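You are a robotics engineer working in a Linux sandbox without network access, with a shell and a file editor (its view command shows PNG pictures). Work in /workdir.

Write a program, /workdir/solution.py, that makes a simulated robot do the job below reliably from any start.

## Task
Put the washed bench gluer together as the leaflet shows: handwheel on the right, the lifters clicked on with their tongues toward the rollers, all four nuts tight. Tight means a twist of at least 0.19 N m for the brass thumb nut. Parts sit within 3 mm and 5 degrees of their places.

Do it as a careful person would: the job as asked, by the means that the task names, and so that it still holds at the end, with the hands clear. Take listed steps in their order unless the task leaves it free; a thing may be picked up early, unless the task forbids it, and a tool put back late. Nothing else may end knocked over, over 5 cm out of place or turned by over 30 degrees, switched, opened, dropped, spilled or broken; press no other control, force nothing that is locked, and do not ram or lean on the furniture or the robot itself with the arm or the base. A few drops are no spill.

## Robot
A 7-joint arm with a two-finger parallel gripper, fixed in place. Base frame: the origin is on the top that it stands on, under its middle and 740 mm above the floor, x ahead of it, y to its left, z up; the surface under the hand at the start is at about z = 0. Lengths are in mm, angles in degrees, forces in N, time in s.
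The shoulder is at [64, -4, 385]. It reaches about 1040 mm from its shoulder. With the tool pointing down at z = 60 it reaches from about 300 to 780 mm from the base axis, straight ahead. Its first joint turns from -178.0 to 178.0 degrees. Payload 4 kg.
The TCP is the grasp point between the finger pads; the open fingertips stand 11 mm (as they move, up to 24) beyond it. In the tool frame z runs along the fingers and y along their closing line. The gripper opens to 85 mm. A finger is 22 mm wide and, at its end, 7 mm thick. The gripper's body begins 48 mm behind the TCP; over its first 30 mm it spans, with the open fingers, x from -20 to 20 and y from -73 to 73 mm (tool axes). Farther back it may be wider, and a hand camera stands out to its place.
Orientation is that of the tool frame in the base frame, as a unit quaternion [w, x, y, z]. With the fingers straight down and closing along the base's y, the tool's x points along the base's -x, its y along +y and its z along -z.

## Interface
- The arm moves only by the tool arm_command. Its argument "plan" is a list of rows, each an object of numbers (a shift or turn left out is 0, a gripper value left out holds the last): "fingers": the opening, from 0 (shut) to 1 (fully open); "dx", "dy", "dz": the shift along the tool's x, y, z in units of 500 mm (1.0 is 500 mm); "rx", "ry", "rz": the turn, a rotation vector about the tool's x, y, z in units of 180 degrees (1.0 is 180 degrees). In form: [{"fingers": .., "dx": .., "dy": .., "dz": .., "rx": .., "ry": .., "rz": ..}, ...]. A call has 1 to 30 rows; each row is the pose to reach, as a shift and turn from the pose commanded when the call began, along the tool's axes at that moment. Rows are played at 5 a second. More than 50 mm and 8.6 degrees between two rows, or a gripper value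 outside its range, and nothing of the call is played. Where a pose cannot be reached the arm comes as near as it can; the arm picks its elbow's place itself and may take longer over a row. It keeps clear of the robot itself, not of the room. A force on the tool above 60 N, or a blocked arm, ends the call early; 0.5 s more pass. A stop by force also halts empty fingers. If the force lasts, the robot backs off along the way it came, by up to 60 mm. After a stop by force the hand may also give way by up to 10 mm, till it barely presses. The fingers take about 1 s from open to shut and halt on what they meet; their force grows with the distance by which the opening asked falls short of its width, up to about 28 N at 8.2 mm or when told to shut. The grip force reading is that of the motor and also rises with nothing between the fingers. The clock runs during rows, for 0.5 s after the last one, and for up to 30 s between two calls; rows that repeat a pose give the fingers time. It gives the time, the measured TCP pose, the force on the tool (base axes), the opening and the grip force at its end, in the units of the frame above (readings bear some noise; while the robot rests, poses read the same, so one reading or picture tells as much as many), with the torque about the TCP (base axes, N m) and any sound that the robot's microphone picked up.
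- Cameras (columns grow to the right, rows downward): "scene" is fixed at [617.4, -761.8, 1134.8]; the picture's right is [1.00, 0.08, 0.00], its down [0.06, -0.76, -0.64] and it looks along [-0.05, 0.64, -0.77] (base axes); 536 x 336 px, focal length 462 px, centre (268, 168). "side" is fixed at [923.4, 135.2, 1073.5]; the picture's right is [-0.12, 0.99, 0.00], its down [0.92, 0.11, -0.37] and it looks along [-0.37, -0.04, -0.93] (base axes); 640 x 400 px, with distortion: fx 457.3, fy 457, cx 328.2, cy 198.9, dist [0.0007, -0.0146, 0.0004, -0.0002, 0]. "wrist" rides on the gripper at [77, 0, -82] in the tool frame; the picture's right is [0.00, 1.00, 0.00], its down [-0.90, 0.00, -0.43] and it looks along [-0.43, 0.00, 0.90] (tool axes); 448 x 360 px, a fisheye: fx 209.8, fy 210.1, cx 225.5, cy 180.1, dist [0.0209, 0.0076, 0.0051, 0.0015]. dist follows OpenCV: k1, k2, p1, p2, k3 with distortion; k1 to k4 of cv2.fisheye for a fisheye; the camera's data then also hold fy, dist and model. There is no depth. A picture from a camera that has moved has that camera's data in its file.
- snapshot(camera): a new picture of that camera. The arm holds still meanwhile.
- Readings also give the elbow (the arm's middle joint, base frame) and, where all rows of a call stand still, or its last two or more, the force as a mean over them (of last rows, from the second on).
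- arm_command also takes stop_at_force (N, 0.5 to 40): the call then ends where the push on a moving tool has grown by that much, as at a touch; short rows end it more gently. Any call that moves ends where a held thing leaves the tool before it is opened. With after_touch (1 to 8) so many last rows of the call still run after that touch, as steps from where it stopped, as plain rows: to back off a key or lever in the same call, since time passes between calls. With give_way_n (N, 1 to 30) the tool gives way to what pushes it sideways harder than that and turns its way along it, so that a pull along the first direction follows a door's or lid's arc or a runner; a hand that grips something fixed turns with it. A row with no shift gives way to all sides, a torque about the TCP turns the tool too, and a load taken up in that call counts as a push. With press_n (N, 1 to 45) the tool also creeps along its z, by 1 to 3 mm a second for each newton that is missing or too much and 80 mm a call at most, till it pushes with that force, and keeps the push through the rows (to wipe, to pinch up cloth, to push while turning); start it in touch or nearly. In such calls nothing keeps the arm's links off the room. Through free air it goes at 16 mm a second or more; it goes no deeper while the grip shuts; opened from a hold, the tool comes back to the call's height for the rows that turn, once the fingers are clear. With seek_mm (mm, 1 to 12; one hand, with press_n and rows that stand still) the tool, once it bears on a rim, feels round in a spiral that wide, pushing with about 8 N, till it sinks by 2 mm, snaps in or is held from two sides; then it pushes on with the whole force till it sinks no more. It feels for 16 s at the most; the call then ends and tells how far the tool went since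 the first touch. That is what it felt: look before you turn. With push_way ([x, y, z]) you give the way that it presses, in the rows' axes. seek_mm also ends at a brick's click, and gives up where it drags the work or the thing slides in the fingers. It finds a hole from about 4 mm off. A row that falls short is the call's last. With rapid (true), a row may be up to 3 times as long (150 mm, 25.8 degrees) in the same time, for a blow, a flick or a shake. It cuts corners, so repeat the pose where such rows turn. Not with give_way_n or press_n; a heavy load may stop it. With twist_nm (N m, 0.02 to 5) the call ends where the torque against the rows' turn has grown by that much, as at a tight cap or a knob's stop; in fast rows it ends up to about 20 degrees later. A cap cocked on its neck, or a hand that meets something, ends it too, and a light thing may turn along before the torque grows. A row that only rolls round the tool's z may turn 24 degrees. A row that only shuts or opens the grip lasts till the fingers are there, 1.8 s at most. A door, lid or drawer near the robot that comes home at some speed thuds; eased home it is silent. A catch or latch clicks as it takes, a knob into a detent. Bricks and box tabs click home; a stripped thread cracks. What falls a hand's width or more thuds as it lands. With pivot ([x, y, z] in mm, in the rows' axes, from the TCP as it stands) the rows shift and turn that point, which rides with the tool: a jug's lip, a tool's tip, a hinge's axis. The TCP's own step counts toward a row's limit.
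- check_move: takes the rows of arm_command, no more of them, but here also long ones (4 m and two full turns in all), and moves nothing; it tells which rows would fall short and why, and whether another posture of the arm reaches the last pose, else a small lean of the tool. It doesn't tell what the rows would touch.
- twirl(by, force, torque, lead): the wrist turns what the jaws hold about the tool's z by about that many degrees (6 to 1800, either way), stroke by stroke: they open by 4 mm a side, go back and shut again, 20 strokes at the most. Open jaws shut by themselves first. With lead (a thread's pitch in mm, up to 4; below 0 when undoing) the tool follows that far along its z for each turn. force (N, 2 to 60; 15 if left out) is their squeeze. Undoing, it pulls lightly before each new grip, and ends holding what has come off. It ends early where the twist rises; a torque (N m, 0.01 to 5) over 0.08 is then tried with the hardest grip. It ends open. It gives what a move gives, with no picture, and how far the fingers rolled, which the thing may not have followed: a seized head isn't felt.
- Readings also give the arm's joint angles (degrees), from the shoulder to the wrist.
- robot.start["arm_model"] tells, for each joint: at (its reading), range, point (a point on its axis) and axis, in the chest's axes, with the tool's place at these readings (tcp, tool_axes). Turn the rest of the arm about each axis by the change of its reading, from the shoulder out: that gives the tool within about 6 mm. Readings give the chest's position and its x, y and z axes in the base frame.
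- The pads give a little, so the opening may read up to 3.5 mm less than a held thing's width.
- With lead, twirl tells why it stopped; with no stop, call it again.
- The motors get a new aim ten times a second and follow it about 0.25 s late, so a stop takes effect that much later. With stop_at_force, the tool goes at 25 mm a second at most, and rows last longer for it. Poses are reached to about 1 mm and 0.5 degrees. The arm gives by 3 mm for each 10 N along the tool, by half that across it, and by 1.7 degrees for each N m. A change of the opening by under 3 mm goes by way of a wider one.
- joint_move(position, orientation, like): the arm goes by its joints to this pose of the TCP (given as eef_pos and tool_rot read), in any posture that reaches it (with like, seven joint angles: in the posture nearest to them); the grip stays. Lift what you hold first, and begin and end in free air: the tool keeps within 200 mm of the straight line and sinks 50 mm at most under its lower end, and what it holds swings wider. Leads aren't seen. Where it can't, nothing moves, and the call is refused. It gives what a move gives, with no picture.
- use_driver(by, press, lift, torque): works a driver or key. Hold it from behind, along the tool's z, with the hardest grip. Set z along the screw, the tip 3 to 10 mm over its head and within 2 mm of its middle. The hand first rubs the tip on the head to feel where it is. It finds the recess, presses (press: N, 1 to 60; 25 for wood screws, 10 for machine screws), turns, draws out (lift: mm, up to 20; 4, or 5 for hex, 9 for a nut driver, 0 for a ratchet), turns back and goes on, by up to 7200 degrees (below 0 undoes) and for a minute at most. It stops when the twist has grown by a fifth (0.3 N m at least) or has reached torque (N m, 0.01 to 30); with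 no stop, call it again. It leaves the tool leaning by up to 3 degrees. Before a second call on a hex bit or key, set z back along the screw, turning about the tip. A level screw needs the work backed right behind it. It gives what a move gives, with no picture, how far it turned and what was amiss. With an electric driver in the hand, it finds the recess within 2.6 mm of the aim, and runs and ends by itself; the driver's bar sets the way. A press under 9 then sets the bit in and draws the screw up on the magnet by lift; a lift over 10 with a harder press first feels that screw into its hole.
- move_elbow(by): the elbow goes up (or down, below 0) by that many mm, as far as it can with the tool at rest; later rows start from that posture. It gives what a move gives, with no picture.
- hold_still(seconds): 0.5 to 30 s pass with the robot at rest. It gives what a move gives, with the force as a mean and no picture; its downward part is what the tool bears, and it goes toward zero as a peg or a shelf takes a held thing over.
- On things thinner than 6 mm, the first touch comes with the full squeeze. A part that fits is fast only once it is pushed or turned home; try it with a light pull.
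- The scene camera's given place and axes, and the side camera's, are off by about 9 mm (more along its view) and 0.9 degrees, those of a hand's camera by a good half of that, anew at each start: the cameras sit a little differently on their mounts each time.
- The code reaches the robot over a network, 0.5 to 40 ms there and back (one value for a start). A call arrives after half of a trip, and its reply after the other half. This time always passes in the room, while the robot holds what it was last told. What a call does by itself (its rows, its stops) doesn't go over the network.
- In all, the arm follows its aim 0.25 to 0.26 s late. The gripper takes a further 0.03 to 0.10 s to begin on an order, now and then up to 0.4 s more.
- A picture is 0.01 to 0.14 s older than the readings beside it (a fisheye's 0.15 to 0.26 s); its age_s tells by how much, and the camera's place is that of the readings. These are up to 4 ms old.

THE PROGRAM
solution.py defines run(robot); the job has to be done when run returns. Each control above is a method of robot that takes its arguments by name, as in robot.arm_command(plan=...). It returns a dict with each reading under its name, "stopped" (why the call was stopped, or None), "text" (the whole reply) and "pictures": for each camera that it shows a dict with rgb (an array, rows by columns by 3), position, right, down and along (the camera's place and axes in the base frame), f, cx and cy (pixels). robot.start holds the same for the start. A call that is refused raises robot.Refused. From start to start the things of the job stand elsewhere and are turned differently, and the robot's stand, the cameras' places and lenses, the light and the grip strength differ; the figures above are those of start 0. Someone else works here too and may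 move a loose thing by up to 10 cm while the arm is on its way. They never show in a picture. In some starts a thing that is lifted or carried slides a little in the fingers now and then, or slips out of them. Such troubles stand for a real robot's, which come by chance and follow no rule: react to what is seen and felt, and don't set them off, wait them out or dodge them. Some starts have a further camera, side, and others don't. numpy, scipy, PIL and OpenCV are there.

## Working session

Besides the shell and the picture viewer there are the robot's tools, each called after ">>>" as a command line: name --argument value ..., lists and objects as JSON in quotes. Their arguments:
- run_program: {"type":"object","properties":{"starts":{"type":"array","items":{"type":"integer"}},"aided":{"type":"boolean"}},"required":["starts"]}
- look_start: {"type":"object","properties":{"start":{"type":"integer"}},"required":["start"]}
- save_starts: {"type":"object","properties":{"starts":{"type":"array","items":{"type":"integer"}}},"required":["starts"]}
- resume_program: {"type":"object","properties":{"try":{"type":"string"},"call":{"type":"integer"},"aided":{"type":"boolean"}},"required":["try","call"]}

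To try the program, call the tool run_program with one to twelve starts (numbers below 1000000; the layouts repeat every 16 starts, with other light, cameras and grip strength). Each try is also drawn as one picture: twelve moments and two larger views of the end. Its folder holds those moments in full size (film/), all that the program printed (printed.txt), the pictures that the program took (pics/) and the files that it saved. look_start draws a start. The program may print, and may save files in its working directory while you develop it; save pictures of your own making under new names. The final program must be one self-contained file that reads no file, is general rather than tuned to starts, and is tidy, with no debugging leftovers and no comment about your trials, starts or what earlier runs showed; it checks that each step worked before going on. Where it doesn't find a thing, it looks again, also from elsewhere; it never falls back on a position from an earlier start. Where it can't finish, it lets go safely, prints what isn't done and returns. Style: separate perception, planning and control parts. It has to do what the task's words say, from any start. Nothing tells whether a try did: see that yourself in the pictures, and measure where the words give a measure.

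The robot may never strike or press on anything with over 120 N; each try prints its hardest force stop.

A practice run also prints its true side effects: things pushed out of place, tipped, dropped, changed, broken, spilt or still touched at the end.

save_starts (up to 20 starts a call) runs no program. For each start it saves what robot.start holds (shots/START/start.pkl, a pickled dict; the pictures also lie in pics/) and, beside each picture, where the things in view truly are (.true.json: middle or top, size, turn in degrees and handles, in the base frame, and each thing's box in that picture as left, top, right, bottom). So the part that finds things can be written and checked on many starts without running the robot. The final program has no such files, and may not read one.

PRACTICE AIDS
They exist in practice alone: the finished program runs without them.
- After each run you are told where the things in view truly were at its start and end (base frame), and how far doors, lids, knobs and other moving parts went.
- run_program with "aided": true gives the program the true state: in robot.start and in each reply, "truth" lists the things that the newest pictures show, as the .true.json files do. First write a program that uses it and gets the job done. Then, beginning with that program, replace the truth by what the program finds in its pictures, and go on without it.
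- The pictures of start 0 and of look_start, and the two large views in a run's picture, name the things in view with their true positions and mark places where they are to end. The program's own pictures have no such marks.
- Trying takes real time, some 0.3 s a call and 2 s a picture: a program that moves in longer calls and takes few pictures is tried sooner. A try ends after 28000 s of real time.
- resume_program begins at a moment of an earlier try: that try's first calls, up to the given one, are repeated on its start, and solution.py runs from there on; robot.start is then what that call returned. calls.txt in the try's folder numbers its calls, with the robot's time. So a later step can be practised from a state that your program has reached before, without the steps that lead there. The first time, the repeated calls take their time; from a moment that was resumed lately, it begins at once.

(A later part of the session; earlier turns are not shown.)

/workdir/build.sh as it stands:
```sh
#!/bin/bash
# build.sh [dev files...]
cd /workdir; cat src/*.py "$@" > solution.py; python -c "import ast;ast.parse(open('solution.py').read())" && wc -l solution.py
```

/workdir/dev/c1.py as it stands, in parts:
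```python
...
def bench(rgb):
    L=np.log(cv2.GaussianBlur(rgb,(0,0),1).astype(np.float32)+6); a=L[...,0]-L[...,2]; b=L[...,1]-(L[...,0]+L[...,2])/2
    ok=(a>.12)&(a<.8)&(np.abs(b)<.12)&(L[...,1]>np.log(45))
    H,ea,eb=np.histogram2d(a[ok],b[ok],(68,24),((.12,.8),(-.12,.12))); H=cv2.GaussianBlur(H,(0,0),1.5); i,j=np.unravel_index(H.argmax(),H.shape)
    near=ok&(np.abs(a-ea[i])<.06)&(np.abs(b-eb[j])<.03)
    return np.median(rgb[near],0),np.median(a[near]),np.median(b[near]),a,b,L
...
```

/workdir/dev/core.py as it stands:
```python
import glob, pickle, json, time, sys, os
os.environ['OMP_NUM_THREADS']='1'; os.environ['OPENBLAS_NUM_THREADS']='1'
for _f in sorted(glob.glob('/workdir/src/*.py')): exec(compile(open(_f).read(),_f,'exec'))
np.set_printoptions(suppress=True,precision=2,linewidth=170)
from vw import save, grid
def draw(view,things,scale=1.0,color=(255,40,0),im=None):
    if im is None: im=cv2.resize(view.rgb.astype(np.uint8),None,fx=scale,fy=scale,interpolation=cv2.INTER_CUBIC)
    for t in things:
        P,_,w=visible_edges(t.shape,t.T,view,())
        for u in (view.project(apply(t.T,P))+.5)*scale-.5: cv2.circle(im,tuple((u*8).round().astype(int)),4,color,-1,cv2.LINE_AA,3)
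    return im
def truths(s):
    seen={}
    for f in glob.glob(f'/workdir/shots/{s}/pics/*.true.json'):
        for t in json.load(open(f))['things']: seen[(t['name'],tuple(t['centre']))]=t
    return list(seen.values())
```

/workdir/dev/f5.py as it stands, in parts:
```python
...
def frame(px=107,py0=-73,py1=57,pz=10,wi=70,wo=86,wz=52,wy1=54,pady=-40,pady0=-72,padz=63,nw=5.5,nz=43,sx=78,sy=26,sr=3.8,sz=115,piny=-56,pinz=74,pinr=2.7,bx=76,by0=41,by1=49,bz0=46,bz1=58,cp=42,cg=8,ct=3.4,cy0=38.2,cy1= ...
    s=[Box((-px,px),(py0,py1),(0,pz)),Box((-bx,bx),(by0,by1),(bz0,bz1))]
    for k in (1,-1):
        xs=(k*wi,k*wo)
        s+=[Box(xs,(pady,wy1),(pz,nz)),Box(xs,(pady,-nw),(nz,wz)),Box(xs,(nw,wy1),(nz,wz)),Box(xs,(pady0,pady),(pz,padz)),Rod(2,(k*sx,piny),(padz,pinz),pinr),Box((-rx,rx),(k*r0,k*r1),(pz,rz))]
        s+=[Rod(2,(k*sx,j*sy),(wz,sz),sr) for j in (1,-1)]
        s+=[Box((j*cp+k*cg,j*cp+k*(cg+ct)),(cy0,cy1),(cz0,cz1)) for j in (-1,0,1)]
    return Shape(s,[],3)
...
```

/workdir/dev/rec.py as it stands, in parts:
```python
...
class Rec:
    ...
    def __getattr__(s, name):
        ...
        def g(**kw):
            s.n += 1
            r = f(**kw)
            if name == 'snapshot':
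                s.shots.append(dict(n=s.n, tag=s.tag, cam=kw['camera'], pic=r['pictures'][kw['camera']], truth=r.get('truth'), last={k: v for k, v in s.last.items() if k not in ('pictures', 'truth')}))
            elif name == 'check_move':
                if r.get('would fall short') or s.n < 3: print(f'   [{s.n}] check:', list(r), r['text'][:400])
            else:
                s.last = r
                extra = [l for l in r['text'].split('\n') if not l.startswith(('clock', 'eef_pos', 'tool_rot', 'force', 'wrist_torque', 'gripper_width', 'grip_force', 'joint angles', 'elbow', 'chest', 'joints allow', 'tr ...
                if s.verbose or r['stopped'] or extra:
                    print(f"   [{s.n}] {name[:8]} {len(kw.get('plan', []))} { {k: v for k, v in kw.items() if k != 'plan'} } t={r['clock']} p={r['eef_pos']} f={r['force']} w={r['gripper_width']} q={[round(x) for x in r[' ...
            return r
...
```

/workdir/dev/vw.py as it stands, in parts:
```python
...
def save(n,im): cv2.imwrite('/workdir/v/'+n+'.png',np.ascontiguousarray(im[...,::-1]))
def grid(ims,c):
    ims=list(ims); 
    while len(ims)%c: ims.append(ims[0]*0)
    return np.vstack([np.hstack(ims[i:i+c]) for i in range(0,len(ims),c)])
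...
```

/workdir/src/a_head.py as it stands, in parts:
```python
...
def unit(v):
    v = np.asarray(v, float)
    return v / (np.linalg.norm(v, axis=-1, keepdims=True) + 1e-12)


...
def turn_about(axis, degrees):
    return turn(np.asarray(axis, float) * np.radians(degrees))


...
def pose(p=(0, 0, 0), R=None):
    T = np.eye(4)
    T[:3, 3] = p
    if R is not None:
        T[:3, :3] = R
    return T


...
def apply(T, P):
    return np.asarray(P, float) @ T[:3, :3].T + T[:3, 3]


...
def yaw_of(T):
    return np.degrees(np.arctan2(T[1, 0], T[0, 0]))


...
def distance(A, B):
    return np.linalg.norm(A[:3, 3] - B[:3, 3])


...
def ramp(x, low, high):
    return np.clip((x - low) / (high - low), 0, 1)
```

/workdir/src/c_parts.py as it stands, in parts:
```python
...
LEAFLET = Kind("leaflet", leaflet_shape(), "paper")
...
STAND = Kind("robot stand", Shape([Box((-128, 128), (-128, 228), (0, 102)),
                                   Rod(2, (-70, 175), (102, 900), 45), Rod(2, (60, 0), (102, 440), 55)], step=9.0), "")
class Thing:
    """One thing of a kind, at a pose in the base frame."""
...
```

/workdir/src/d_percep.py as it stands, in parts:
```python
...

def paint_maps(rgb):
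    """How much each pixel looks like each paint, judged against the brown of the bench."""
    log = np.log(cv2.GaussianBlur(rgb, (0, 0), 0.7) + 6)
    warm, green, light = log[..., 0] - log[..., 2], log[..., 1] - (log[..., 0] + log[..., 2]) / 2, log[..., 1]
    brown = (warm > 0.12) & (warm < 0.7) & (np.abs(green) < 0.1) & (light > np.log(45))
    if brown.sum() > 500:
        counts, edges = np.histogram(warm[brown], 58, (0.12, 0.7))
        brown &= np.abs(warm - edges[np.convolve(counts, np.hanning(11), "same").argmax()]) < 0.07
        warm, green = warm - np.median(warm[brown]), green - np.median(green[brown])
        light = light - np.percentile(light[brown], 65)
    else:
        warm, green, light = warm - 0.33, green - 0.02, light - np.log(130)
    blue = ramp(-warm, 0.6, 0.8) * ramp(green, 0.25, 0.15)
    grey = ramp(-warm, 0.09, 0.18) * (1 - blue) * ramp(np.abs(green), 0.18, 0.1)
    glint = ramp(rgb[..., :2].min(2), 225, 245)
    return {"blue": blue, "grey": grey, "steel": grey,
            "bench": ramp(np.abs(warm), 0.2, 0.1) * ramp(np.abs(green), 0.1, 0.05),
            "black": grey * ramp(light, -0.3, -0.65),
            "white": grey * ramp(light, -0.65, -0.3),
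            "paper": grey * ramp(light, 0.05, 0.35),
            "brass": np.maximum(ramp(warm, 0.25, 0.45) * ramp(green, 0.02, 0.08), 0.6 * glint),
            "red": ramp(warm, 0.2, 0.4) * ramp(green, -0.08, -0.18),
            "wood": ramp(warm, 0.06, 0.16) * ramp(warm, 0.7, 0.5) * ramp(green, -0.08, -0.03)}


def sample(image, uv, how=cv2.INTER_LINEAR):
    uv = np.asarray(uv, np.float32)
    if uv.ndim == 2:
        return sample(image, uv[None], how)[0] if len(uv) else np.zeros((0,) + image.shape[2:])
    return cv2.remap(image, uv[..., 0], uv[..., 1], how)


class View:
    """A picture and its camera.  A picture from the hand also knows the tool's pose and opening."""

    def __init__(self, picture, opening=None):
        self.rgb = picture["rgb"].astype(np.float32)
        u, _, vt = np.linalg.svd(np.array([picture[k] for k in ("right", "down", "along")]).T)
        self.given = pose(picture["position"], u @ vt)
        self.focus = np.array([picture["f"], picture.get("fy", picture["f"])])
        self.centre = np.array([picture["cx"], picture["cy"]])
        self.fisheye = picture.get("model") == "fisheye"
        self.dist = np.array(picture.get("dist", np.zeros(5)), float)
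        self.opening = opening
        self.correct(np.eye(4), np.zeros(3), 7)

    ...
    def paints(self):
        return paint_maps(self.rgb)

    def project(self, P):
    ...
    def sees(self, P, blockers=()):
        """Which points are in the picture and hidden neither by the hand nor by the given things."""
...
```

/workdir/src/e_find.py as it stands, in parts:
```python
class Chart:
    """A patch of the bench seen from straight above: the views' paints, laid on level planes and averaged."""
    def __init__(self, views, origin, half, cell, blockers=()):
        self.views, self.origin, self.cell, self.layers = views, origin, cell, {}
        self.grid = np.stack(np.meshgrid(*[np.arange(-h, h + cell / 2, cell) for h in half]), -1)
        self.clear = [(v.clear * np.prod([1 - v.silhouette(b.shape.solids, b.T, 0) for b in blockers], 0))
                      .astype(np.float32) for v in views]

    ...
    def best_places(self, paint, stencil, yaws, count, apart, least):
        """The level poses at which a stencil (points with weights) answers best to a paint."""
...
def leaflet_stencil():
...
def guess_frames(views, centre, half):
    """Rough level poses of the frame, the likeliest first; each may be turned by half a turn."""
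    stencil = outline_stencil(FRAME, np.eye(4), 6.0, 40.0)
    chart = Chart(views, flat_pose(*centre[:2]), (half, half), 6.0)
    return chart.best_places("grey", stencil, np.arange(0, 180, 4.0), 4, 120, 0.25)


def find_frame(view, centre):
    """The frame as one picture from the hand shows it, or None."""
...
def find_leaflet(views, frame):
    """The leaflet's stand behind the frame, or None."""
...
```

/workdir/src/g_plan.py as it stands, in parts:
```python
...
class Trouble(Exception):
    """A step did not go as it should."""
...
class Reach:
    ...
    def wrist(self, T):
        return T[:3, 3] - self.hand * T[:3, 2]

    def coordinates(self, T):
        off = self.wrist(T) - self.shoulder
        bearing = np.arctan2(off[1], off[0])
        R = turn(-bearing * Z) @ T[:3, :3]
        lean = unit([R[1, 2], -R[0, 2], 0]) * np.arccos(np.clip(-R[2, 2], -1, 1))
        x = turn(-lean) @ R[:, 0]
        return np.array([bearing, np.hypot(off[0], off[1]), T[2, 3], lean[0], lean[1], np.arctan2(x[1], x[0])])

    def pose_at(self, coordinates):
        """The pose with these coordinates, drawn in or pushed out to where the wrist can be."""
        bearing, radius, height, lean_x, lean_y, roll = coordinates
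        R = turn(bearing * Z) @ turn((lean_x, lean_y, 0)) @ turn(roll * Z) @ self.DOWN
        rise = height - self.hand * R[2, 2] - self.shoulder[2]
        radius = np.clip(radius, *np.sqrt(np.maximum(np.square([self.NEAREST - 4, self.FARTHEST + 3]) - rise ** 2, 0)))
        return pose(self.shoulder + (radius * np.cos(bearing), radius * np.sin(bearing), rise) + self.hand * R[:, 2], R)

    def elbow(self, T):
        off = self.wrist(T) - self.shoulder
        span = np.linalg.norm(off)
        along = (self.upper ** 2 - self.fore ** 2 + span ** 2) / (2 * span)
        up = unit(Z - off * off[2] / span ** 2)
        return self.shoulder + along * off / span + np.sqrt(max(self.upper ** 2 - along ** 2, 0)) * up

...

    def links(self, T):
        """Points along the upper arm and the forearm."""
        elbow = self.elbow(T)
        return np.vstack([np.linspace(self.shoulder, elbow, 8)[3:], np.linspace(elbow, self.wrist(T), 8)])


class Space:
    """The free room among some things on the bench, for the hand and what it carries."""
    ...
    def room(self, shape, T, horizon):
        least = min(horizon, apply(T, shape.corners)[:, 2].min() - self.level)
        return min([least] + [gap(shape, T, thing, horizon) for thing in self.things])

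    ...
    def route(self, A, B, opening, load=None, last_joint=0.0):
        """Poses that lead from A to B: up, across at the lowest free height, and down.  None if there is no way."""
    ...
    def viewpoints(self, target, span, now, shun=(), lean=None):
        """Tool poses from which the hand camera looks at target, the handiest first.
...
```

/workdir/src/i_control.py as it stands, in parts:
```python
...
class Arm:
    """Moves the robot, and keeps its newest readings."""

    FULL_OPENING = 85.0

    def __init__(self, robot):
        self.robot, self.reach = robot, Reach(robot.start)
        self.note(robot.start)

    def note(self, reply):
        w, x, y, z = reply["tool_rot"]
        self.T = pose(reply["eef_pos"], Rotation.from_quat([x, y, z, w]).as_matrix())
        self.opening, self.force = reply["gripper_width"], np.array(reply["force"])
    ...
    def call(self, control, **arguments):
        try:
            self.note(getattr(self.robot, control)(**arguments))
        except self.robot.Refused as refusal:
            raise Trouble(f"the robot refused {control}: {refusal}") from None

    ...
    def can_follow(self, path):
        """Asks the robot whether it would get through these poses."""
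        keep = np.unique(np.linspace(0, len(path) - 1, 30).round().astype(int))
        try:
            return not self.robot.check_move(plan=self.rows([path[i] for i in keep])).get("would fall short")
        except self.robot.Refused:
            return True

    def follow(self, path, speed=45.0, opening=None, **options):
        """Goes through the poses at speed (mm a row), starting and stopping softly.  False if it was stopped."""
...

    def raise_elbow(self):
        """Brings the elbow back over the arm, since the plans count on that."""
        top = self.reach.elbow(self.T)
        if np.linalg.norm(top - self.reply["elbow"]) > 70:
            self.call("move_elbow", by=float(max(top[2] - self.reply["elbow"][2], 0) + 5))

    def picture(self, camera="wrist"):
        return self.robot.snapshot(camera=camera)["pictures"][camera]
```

```bash
cd /workdir; cut -c1-250 runs/009_start1/printed.txt | head -24; head -8 runs/009_start4/printed.txt | cut -c1-250; python - <<'EOF'
import pickle
for s in range(16):
    d=pickle.load(open(f'/workdir/shots/{s}/start.pkl','rb')); print(s,d['eef_pos'],d['tool_rot'],d['joint angles'], list(d['pictures']))
EOF
```

```text
elbow off 14.0
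   [1] check: ['stopped', 'text', 'every row is in reach', 'pictures'] every row is in reach
look high 0 True err 0.9 coords [62.  0. -0. 85.] elbow off 7.0
   [3] hold_sti 0 {'seconds': 0.5} t=4.3 p=[267.3, 382.0, 324.3] f=[0.3, -0.5, -0.3] w=85.3 q=[66, 22, 7, 96, -3, 63, 88] mean force: [0.17, -0.19, -0.07]
frame [365.34 300.42   4.29] -179.8090993719448 0.7407186646423989
look leaf 0 True err 2.2 coords [20.  0. -0. 61.] elbow off 13.0
   [7] hold_sti 0 {'seconds': 0.5} t=9.2 p=[378.0, 116.7, 388.4] f=[-0.4, 1.4, 0.0] w=85.3 q=[45, 6, 28, 105, -3, 70, 64] mean force: [-0.35, -0.02, -0.13]
leaflet [ 166.8  -107.76    7.72] -149.18603653706523 0.2729494424707528
look cal 0 True err 1.4 coords [47. -0. -0. 47.] elbow off 47.0
   [11] hold_sti 0 {'seconds': 0.5} t=13.2 p=[362.4, 326.9, 168.3] f=[0.6, 0.5, 0.2] w=85.3 q=[59, 37, 17, 106, -16, 40, 62] mean force: [0.04, 0.12, -0.32]
look cal 0 True err 0.8 coords [ 42.  -0.  -0. -47.] elbow off 133.0
   [16] hold_sti 0 {'seconds': 0.5} t=20.4 p=[392.3, 298.5, 168.7] f=[0.2, -0.3, -0.2] w=85.3 q=[46, 36, 6, 105, -5, 39, -42] mean force: [-0.11, 0.06, 0.02]
look cal 0 True err 0.4 coords [ 39.   2. -18. -95.] elbow off 16.0
   [20] hold_sti 0 {'seconds': 0.5} t=24.3 p=[350.4, 249.9, 160.8] f=[-0.1, 0.6, -0.4] w=85.3 q=[37, 28, -4, 135, -31, -1, -64] mean force: [0.07, -0.2, -0.12]
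   [22] check: ['stopped', 'text', 'would fall short', 'pictures'] would fall short: row 24, 25, 26, 27, 28 (row 24: joint 6, 7 at its end (1 is at the shoulder); short by 1.0 mm and 30.0 degrees; another posture of the arm reaches the last pose)
   [23] check: ['stopped', 'text', 'would fall short', 'pictures'] would fall short: row 21, 22, 23, 24, 25 (row 21: joint 6, 7 at its end (1 is at the shoulder); short by 1.0 mm and 30.0 degrees; another posture of the arm reaches the last pose)
   [24] check: ['stopped', 'text', 'would fall short', 'pictures'] would fall short: row 21, 22, 23 (row 21: joint 7 at its end (1 is at the shoulder); short by 0.0 mm and 22.0 degrees; another posture of the arm reaches the last pose)
look cal 3 True err 0.3 coords [  59.  -17.    5. -115.] elbow off 135.0
   [28] hold_sti 0 {'seconds': 0.5} t=29.3 p=[350.3, 309.6, 169.5] f=[0.7, 0.4, 0.8] w=85.3 q=[74, 38, 21, 108, 8, 40, -118] mean force: [0.23, 0.01, -0.04]
look survey -190 60 0 True err 1.1 coords [ 24.   0.   0. -23.] elbow off 34.0
   [32] hold_sti 0 {'seconds': 0.5} t=33.3 p=[594.5, 242.7, 168.2] f=[-0.3, -0.3, -1.2] w=85.3 q=[20, 51, -9, 72, 8, 57, -29] mean force: [0.1, 0.23, -0.35]
look survey -370 60 0 True err 1.6 coords [ 18.   0. -12. -24.] elbow off 21.0
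   [36] hold_sti 0 {'seconds': 0.5} t=36.7 p=[742.5, 225.1, 171.9] f=[-0.5, -0.3, -0.4] w=85.3 q=[15, 60, -7, 53, 7, 55, -27] mean force: [0.09, -0.05, 0.3]
look survey -370 -110 0 True err 0.5 coords [ 28.   1. -12. -97.] elbow off 8.0
elbow off 249.0
   [1] check: ['stopped', 'text', 'every row is in reach', 'pictures'] every row is in reach
look high 0 True err 1.0 coords [ 38.  -0.   0. 111.] elbow off 178.0
   [3] move_elb 0 {'by': 56.94977434783982} t=4.5 p=[383.5, 249.8, 325.0] f=[0.5, 1.1, -0.6] w=85.4 q=[173, -28, 120, 102, 26, 66, 87] out of reach, approached as far as the arm can: row 1
   [4] hold_sti 0 {'seconds': 0.5} t=5.5 p=[383.4, 249.6, 324.8] f=[-0.6, -0.3, -0.2] w=85.4 q=[173, -28, 120, 102, 27, 66, 87] mean force: [0.2, 0.01, 0.12]
frame [494.2  200.56  -7.76] 44.69253738857074 0.8543336932492458
   [6] check: ['stopped', 'text', 'would fall short', 'pictures'] would fall short: row 4, 5, 6, 7, 8, 9, 10, 11, 12, 13 (row 4: joint 1 at its end (1 is at the shoulder); short by 5.0 mm and 0.0 degrees; another posture of the arm reaches the last p
   [7] check: ['stopped', 'text', 'would fall short', 'pictures'] would fall short: row 5, 6, 7, 8, 9, 10, 11, 12 (row 5: joint 1 at its end (1 is at the shoulder); short by 21.0 mm and 3.0 degrees; another posture of the arm reaches the last pose)
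0 [303.5, 329.1, 380.7] [0.0, 0.0, 1.0, 0.0] [48.7, 15.6, -6.1, 93.1, 1.7, 71.4, 124.9] ['scene', 'wrist', 'side']
1 [53.1, 456.4, 373.1] [0.0, 0.0, 1.0, -0.001] [87.8, 22.0, -4.3, 85.2, 1.7, 73.0, 87.8] ['scene', 'wrist', 'side']
2 [372.6, 308.1, 375.6] [0.0, 0.0, 1.0, 0.0] [40.4, 19.6, -5.7, 88.4, 2.0, 72.1, 133.7] ['scene', 'wrist', 'side']
3 [440.6, -177.4, 371.8] [0.0, 0.0, 1.0, 0.0] [4.6, 19.4, 41.0, 93.6, -13.3, 71.9, -141.1] ['scene', 'wrist', 'side']
4 [460.2, 5.7, 378.6] [0.001, 0.001, 1.0, 0.0] [127.0, -42.6, 86.5, 96.8, 42.6, 87.2, 135.8] ['scene', 'wrist', 'side']
5 [479.7, 254.9, 362.1] [0.0, 0.0, 1.0, 0.0] [17.8, 28.6, -21.8, 79.0, 10.6, 74.3, 140.1] ['scene', 'wrist', 'side']
6 [438.6, 198.6, 396.1] [0.0, 0.0, 1.0, 0.0] [0.4, 21.5, -39.0, 86.9, 13.7, 76.5, 139.4] ['scene', 'wrist', 'side']
7 [405.4, 151.0, 323.9] [0.0, 0.0, 1.0, -0.002] [-12.0, 21.0, -47.3, 104.5, 17.5, 62.2, 138.3] ['scene', 'wrist', 'side']
8 [95.5, 449.9, 373.6] [0.0, 0.0, 1.0, 0.0] [81.1, 21.3, -6.1, 86.2, 2.3, 72.6, 92.5] ['scene', 'wrist', 'side']
9 [209.2, 461.2, 303.7] [0.0, 0.0, 1.0, 0.0] [67.7, 29.2, -6.6, 87.4, 3.6, 63.6, 105.0] ['scene', 'wrist', 'side']
10 [436.1, 329.0, 297.7] [0.0, 0.0, 1.0, 0.0] [35.2, 31.6, -9.3, 84.7, 5.4, 64.2, 134.5] ['scene', 'wrist', 'side']
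11 [135.9, 415.0, 290.1] [0.0, 0.0, 1.0, 0.0] [74.3, 22.7, -7.0, 101.1, 3.3, 56.4, 97.4] ['scene', 'wrist', 'side']
12 [442.1, 83.7, 368.2] [0.001, 0.0, 1.0, 0.0] [-28.0, 22.1, -55.4, 96.8, 19.1, 71.2, 148.2] ['scene', 'wrist', 'side']
13 [343.4, 421.4, 325.4] [0.0, 0.0, 1.0, 0.0] [54.5, 30.7, -2.3, 80.3, 1.3, 69.1, 123.0] ['scene', 'wrist', 'side']
14 [354.6, -303.0, 344.1] [0.0, 0.0, 1.0, 0.0] [-43.3, 18.8, 3.7, 95.5, -1.3, 65.7, -132.8] ['scene', 'wrist', 'side']
15 [448.4, 27.3, 393.7] [0.001, 0.0, 1.0, 0.0] [129.1, -44.2, 81.0, 96.6, 43.6, 91.4, 129.8] ['scene', 'wrist', 'side']
```

```bash
cd /workdir/dev && cat >> core.py <<'EOF'
def load(run):
    d=pickle.load(open(f'/workdir/runs/{run}/shots.pkl','rb'))
    V=[]
    for s in d['shots']:
        v=View(s['pic'],s['last']['gripper_width'] if s['cam']=='wrist' else None); v.tag=s['tag']; v.shot=s; V.append(v)
    return d,V
EOF
python - <<'EOF'
from core import *
d,V=load('009_start1')
print([t for t in truths(1) if t['name']=='leaflet'])
save('a',grid([v.rgb.astype(np.uint8) for v in V[:12]],4))
EOF
```

```text
[]
```

View /workdir/v/a.png

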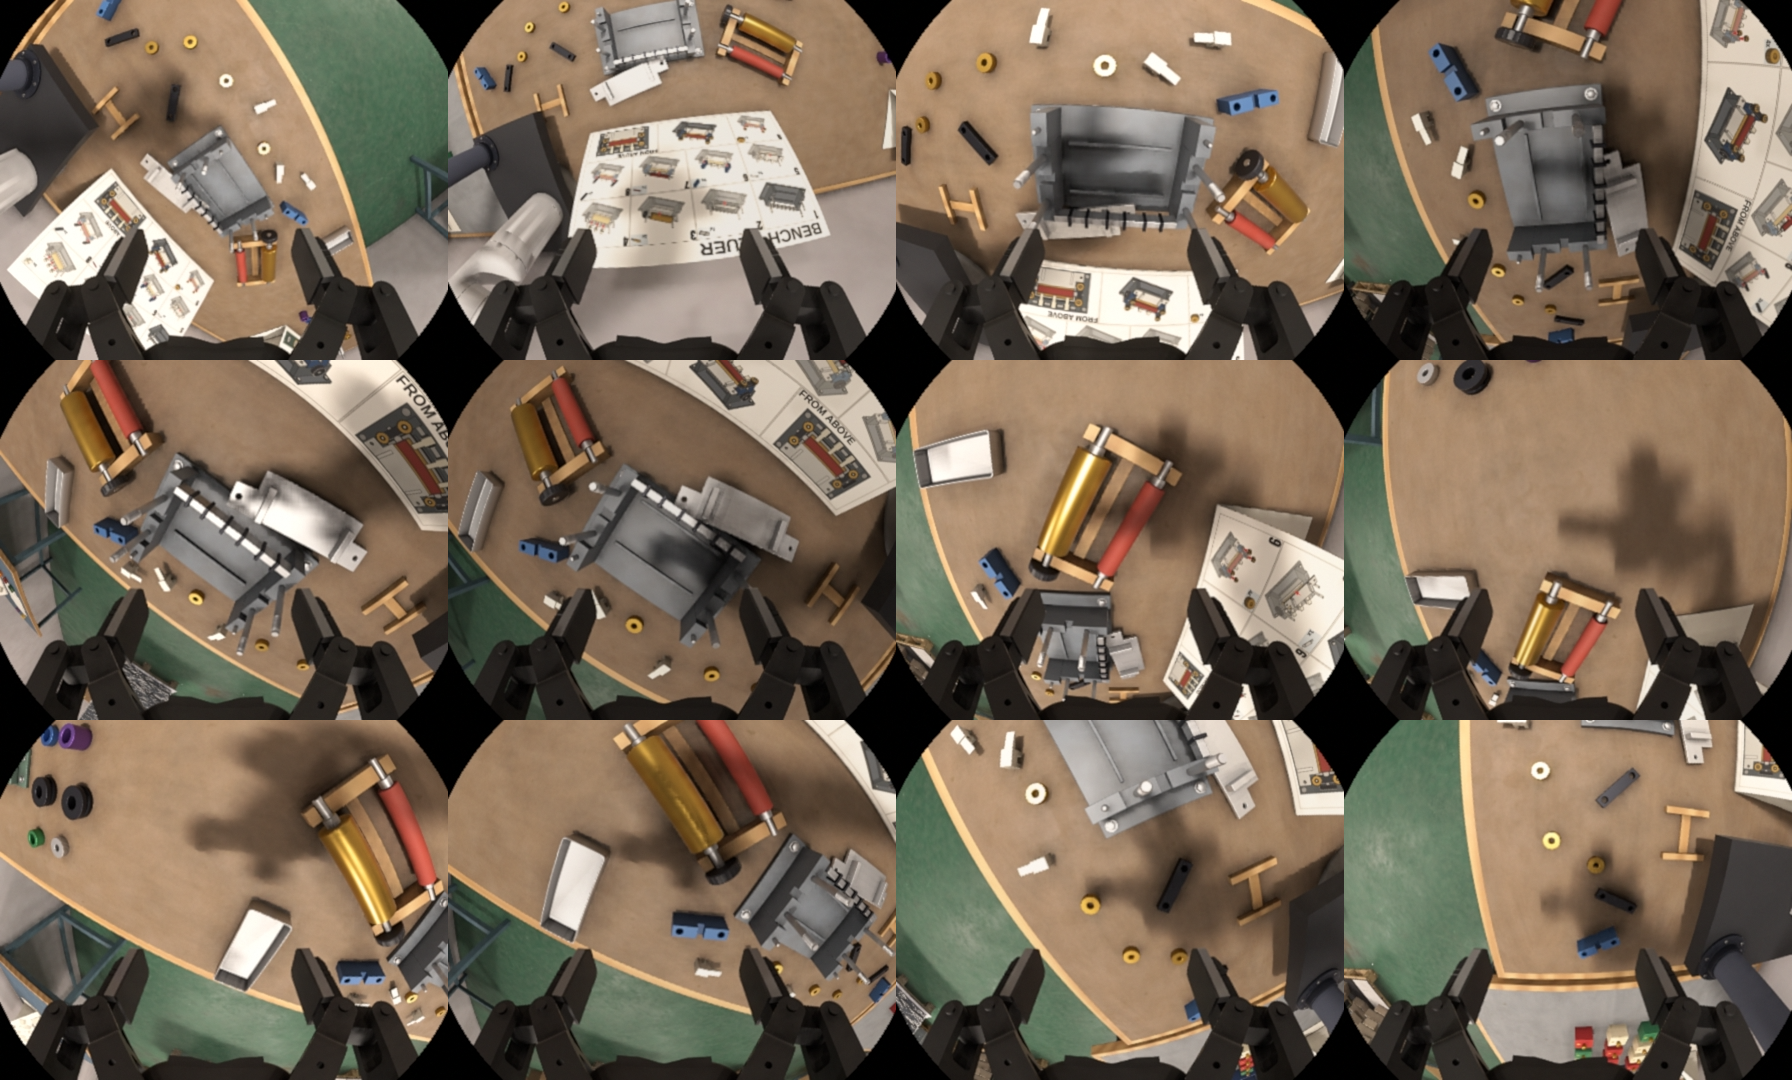

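```bash
cd /workdir/dev && python - <<'EOF'
from core import *
d,V=load('009_start1')
F=find_frame(V[0],(370,300)); print(F.T[:3,3])
ims=[(v.paints['paper']*255).astype(np.uint8)[...,None].repeat(3,2) for v in V[:2]]
chart = Chart(V[:2], F.T @ pose(300 * Y), (560, 340), 10.0)
G=chart.best_places("paper", leaflet_stencil(), np.arange(-44, 45, 4.0), 3, 50, 0.1)
for T in G: print(T[:3,3],yaw_of(T))
ims+=[draw(v,[Thing(LEAFLET,G[0]),F]) for v in V[:2]]
save('a',grid(ims,4))
EOF
```

```text
[365.27 300.62   4.41]
[156.59 -50.16   6.28] -135.78408586253042
[ 176.85 -120.08    6.9 ] -143.78381546603472
[116.7  -80.31   6.35] -135.78408586253042
```

View /workdir/v/a.png

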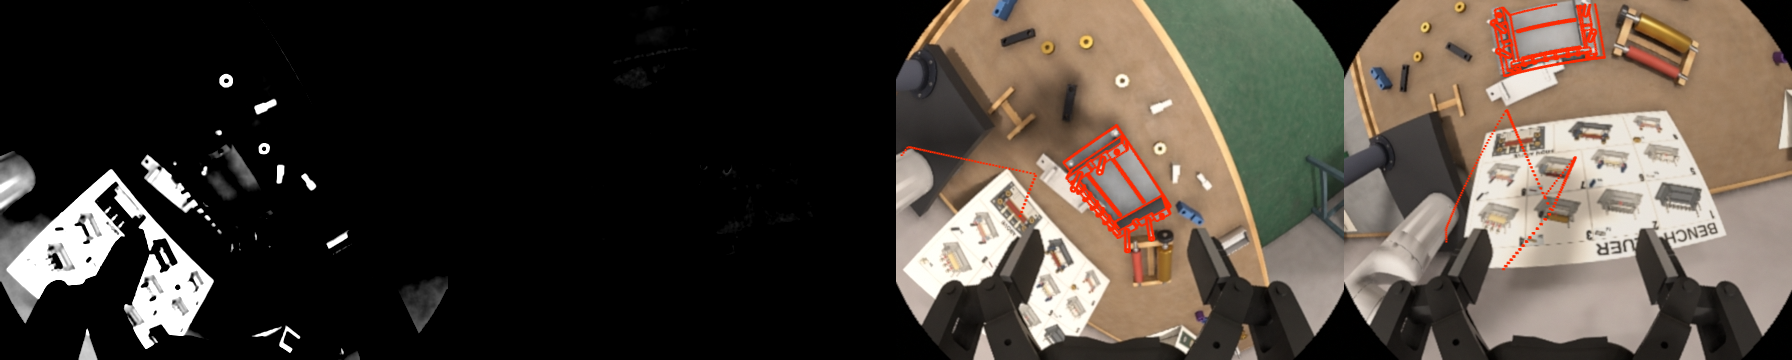

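```bash
cd /workdir/dev && python - <<'EOF'
from core import *
def feats(rgb):
    log=np.log(rgb+6); return np.stack([log[...,0]-log[...,2],log[...,1]-(log[...,0]+log[...,2])/2,log[...,1]],-1)
d,V=load('009_start1')
F=find_frame(V[0],(370,300))
g=np.array([(x,y,0) for x in range(-300,301,10) for y in range(-170,130,10) if abs(x)>130 or abs(y)>100],float)
P=apply(F.T,g); ref=None
for v in V:
    ok=v.sees(P,[F]); c=sample(v.rgb,v.project(P)); f=feats(c)
    if ref is None: ref,rok=f,ok
    print(v.tag,np.median(f[ok],0),np.median((f-ref)[ok&rok],0), 'finger',np.median(v.rgb[330:350,150:300].reshape(-1,3),0), v.rgb.mean().round())
for s in range(16):
    d=pickle.load(open(f'/workdir/shots/{s}/start.pkl','rb'))
    W={c:View(p,85 if c=='wrist' else None) for c,p in d['pictures'].items()}
    G=guess_frames(list(W.values()),(300,0),800)[0]; P=apply(G,g)
    out=[]
    for c,v in W.items():
        ok=v.sees(P); f=feats(sample(v.rgb,v.project(P)))
        out.append(np.median(f[ok],0) if ok.sum()>50 else None)
    print(s,*out)
EOF
```

```text
high [0.44 0.01 4.89] [0. 0. 0.] finger [114. 107.  92.] 113.0
leaf [0.43 0.02 4.91] [-0.02  0.    0.  ] finger [162.  149.5 142. ] 125.0
cal [0.44 0.02 4.97] [-0.    0.    0.02] finger [175. 165. 151.] 117.0
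cal [0.43 0.01 4.66] [ 0.01 -0.01 -0.27] finger [44.  46.5 44. ] 91.0
cal [0.45 0.01 4.75] [ 0.   -0.   -0.18] finger [75. 80. 72.] 97.0
cal [0.47 0.01 4.51] [ 0.02 -0.   -0.39] finger [84. 90. 73.] 83.0
survey -190 60 [0.42 0.01 4.89] [ 0.   -0.01 -0.08] finger [68. 56. 44.] 112.0
survey -370 60 [0.5  0.02 4.82] [-0.06 -0.   -0.03] finger [53. 50. 47.] 103.0
survey -370 -110 [0.47 0.01 4.82] [ 0.02 -0.   -0.02] finger [62. 76. 61.] 104.0
survey -190 -110 [0.44 0.01 4.69] [ 0.   -0.   -0.18] finger [53. 68. 52.] 93.0
survey 190 -110 [0.44 0.01 4.86] [ 0.01  0.   -0.08] finger [ 95. 111.  88.] 106.0
survey 370 -110 [0.43 0.02 4.98] [-0.02  0.    0.13] finger [104.  72.  59.] 105.0
survey 370 60 [0.43 0.01 4.78] [-0.02 -0.   -0.1 ] finger [38. 35. 36.] 85.0
survey 190 60 [0.44 0.01 4.7 ] [ 0.01 -0.   -0.25] finger [47.  44.5 44. ] 94.0
0 [0.25 0.01 5.02] [0.18 0.01 5.04] [0.23 0.01 5.02]
1 [0.39 0.01 4.79] [0.43 0.02 5.  ] [0.5  0.02 4.77]
2 [0.29 0.02 4.88] [0.32 0.01 4.95] [0.35 0.02 4.89]
3 [0.23 0.   5.2 ] [0.25 0.01 4.85] [ 0.26 -0.01  4.77]
4 [0.35 0.02 4.91] [0.38 0.   4.98] [0.4  0.   4.67]
5 [0.38 0.   4.85] [0.29 0.01 4.83] [0.31 0.01 4.8 ]
6 [0.38 0.04 4.8 ] [0.39 0.05 5.18] [0.38 0.04 4.9 ]
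7 [0.25 0.02 4.82] [0.31 0.01 4.73] [0.28 0.02 4.91]
8 [0.43 0.02 4.85] [0.42 0.01 5.01] [0.43 0.03 4.89]
9 [0.38 0.04 4.86] [0.31 0.06 5.02] [0.4  0.04 4.8 ]
10 [0.34 0.03 4.86] [0.33 0.02 4.83] [0.35 0.01 4.79]
11 [ 0.36 -0.01  4.89] [0.26 0.   5.07] [0.26 0.   4.84]
12 [ 0.36 -0.02  5.07] [ 0.21 -0.    5.09] [ 0.24 -0.    4.8 ]
13 [0.25 0.02 4.91] [0.22 0.03 4.94] [0.23 0.02 4.88]
14 [0.34 0.03 4.97] [0.36 0.02 4.79] [0.35 0.01 4.91]
15 [0.3  0.02 4.91] [0.23 0.02 4.78] [0.26 0.01 4.89]
```

```bash
cd /workdir && python - <<'EOF'
p='src/d_percep.py'; s=open(p).read()
i=s.index('def paint_maps'); j=s.index('    blue = ramp(')
s=s[:i]+'''def tones(rgb):
    """Each pixel's warmth, greenness and lightness, as logarithms: light and colour cast only shift them."""
    log = np.log(rgb + 6)
    return np.stack([log[..., 0] - log[..., 2], log[..., 1] - (log[..., 0] + log[..., 2]) / 2, log[..., 1]], -1)


def bench_tone(rgb):
    """The tones of the bench: the warmest of the common browns among these pixels."""
    found = tones(rgb.reshape(-1, 3))
    found = found[(np.abs(found[:, 1]) < 0.1) & (found[:, 2] > np.log(45))]
    counts, edges = np.histogram(found[:, 0], 70, (0.05, 0.75))
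    counts = np.convolve(counts, np.hanning(11), "same")
    peaks = (counts >= np.roll(counts, 1)) & (counts >= np.roll(counts, -1)) & (counts >= 0.4 * counts.max())
    found = found[np.abs(found[:, 0] - edges[:-1][peaks][-1]) < 0.07]
    return np.r_[np.median(found[:, :2], 0), np.percentile(found[:, 2], 70)] if len(found) else np.array([0.3, 0, 4.9])


def paint_maps(rgb, bench):
    """How much each pixel looks like each paint, judged against the bench's tones."""
    warm, green, light = np.moveaxis(tones(cv2.GaussianBlur(rgb, (0, 0), 0.7)) - bench.astype(np.float32), -1, 0)
'''+s[j:]
s=s.replace('''    def __init__(self, picture, opening=None):
        self.rgb = picture["rgb"].astype(np.float32)
''','''    def __init__(self, picture, opening=None, bench=None):
        self.rgb, self.bench = picture["rgb"].astype(np.float32), bench
''')
s=s.replace('''        return paint_maps(self.rgb)''','''        return paint_maps(self.rgb, bench_tone(self.rgb) if self.bench is None else self.bench)''')
open(p,'w').write(s)

p='src/e_find.py'; s=open(p).read()
s+='''

def bench_tone_around(view, frame):
    P = apply(frame.T, [(x, y, 0) for x in range(-250, 251, 6) for y in range(-160, 131, 6)])
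    return bench_tone(sample(view.rgb, view.project(P[view.sees(P, [frame])])))
'''
open(p,'w').write(s)

p='src/g_plan.py'; s=open(p).read()
s=s.replace('''    def links(self, T):''','''    def joints(self, T):
        """Roughly the joint angles at T."""
        bearing, *_, roll = np.degrees(self.coordinates(T))
        upper, fore = unit(self.elbow(T) - self.shoulder), unit(self.wrist(T) - self.elbow(T))
        slopes = [np.degrees(np.arctan2(d @ turn_about(Z, bearing)[:, 0], d[2])) for d in (upper, fore, T[:3, 2])]
        bends = (np.diff(slopes) + 180) % 360 - 180
        return [float(a) for a in (bearing, slopes[0], 0, bends[0], 0, bends[1], roll)]

    def links(self, T):''')
open(p,'w').write(s)

p='src/i_control.py'; s=open(p).read()
i=s.index('    def raise_elbow'); j=s.index('    def picture')
s=s[:i]+'''    def elbow_off(self):
        return np.linalg.norm(self.reach.elbow(self.T) - self.reply["elbow"])

    def raise_elbow(self):
        """Brings the elbow back over the arm, since the plans count on that."""
        if 70 < self.elbow_off() < 200:
            self.call("move_elbow", by=float(max(self.reach.elbow(self.T)[2] - self.reply["elbow"][2], 0) + 5))

    def unwind(self, B):
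        """Changes to the elbow-up posture, high over everything, and ends above B."""
        here, there = self.reach.coordinates(self.T), self.reach.coordinates(B)
        height = self.CLEAR_HEIGHT
        if here[2] < height:
            self.follow([self.reach.pose_at(np.r_[here[:2], z, here[3:]]) for z in np.linspace(here[2], height, 8)[1:]])
        if self.T[2, 3] < height - 40:
            raise Trouble("the arm cannot rise to change its posture")
        T = self.reach.pose_at((there[0], np.clip(there[1], 380, 600), height, 0, 0, there[5]))
        x, y, z, w = map(float, Rotation.from_matrix(T[:3, :3]).as_quat())
        self.call("joint_move", position=T[:3, 3].tolist(), orientation=[w, x, y, z], like=self.reach.joints(T))

    def travel(self, B, space, opening, load=None, speed=45.0):
        """Goes to B through free room.  With a load the grip stays as it is."""
        self.raise_elbow()
        for attempt in range(2):
            path = space.route(self.T, B, max(opening, self.opening), load, self.reply["joint angles"][6])
            if path is None:
                raise Trouble("there is no free way for the hand")
            if (attempt or self.elbow_off() < 200) and self.can_follow(path):
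                if not self.follow(path, speed, None if load else opening):
                    raise Trouble(f"the arm stopped on its way: {self.stopped}")
                return self.raise_elbow()
            if not attempt:
                self.unwind(B)
        raise Trouble("the place is out of the arm's reach")

'''+s[j:]
s=s.replace("    FULL_OPENING = 85.0\n","    FULL_OPENING, CLEAR_HEIGHT = 85.0, 390.0\n")
open(p,'w').write(s)
EOF
cat > dev/e5.py <<'EOF'


def run(robot):
    r = Rec(robot, False); arm = Arm(r); t0 = time.time()
    start = [View(p, arm.opening if c == 'wrist' else None) for c, p in robot.start['pictures'].items()]
    guess = guess_frames(start, (300, 0), 800)[0]
    things = [Thing(STAND, np.eye(4))]
    space = Space(arm.reach, things, 270.0); tone = None
    def look(target, span, shun=(), lean=None):
        for k, T in enumerate(itertools.islice(space.viewpoints(np.asarray(target, float), span, arm.T, shun, lean), 3)):
            try:
                arm.travel(T, space, 85)
            except Trouble as e:
                print('trouble', e); continue
            print('look', r.tag, k, 'err', round(distance(arm.T, T), 1), 'coords', np.degrees(arm.reach.coordinates(T))[[0, 3, 4, 5]].round(), 'elbow off', arm.elbow_off().round(), np.round(arm.reply['joint angles']), np.round(arm.reach.joints(T)))
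            return View(arm.picture(), arm.opening, tone)
        print('no view', target)
    try:
        r.tag = 'high'
        v = look(guess[:3, 3], 450)
        F = find_frame(v, guess[:3, 3]); tone = bench_tone_around(v, F)
        things.append(F)
        r.tag = 'leaf'
        v2 = look(apply(F.T, (0, 270, 120)), 380)
        L = find_leaflet([v, v2], F)
        things.append(L)
        assert L.score > .5
        space.level = 0.0
        shun = []
        for lean in [(0, 0), (16, -8), (0, -25), (-16, -8)]:
            r.tag = 'cal'
            v = look(apply(F.T, (0, 0, 30)), 240, shun, lean)
            if v: shun.append(v.pose[:3, 2])
        for x, y in [(-190, 60), (-340, -80), (-150, -130), (170, -130), (370, -110), (370, 60), (190, 60)]:
            r.tag = f'survey {x} {y}'
            look(apply(F.T, (x, y, 0)), 270)
    except Exception:
        traceback.print_exc(file=sys.stdout)
    pickle.dump(dict(shots=r.shots, start=robot.start), open('shots.pkl', 'wb'))
    print('.' * 1500)
    print('frame', F.T[:3, 3], yaw_of(F.T), F.score, 'leaflet', L.T[:3, 3], yaw_of(L.T), L.score, 'real', time.time() - t0, r.n)
EOF
sed -i "s/if r.get('would fall short') or s.n < 3: print(f'   \[{s.n}\] check:', list(r), /if r.get('would fall short'): print(f'   [{s.n}] check:', /" dev/rec.py
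./build.sh dev/rec.py dev/e5.py
cd dev; python - <<'EOF'
from core import *
d,V=load('009_start1')
F=find_frame(V[0],(370,300)); tone=bench_tone_around(V[0],F); print(tone,bench_tone(V[1].rgb))
V[1].bench=tone
t0=time.time();L=find_leaflet(V[:2],F); print(L.T[:3,3],yaw_of(L.T),L.score,time.time()-t0)
for s in range(16):
    d=pickle.load(open(f'/workdir/shots/{s}/start.pkl','rb'))
    W={c:View(p,85 if c=='wrist' else None) for c,p in d['pictures'].items()}
    G=guess_frames([W['scene'],W['wrist']],(300,0),800)[0]
    print(s,G[:2,3],round(yaw_of(G)),*[bench_tone(v.rgb) for v in W.values()])
EOF
```

```text
1018 solution.py
[0.43 0.01 5.  ] [0.44 0.02 4.92]
[404.64  24.25   6.61] 178.64031377382852 0.6721850547187502 0.3158383369445801
0 [478. 196.] 44 [0.26 0.02 5.04] [0.19 0.01 5.07] [0.25 0.01 5.02]
1 [358. 322.] 0 [0.39 0.02 4.87] [0.44 0.02 5.04] [0.5  0.02 4.82]
2 [418. 322.] 0 [0.29 0.02 4.99] [0.32 0.02 5.  ] [0.37 0.02 4.95]
3 [ 448. -146.] 136 [0.24 0.   5.22] [0.26 0.01 4.86] [ 0.29 -0.01  4.77]
4 [484. 190.] 44 [0.37 0.02 4.93] [0.38 0.01 5.04] [0.42 0.   4.72]
5 [490. 202.] 44 [0.38 0.   4.88] [0.29 0.01 4.85] [0.33 0.01 4.8 ]
6 [424. 304.] 176 [0.38 0.05 4.89] [0.4  0.05 5.2 ] [0.39 0.04 4.93]
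7 [496. 184.] 44 [0.25 0.02 4.84] [0.33 0.01 4.74] [0.31 0.02 4.91]
8 [418. 328.] 0 [0.43 0.02 4.9 ] [0.44 0.02 5.02] [0.45 0.03 4.91]
9 [406. 334.] 0 [0.38 0.04 4.93] [0.31 0.06 5.05] [0.41 0.04 4.84]
10 [406. 322.] 0 [0.35 0.03 4.93] [0.33 0.02 4.92] [0.38 0.02 4.84]
11 [424. 274.] 0 [ 0.36 -0.01  4.92] [0.27 0.   5.11] [0.27 0.   4.86]
12 [424. 316.] 0 [ 0.38 -0.01  5.14] [ 0.23 -0.    5.08] [ 0.27 -0.    4.84]
13 [406. 316.] 0 [0.25 0.02 5.  ] [0.22 0.03 5.02] [0.26 0.02 4.89]
14 [ 316. -410.] 88 [0.36 0.03 4.98] [0.37 0.02 4.8 ] [0.37 0.01 4.91]
15 [418. 118.] 44 [0.31 0.02 4.94] [0.24 0.02 4.82] [0.3  0.01 4.85]
```

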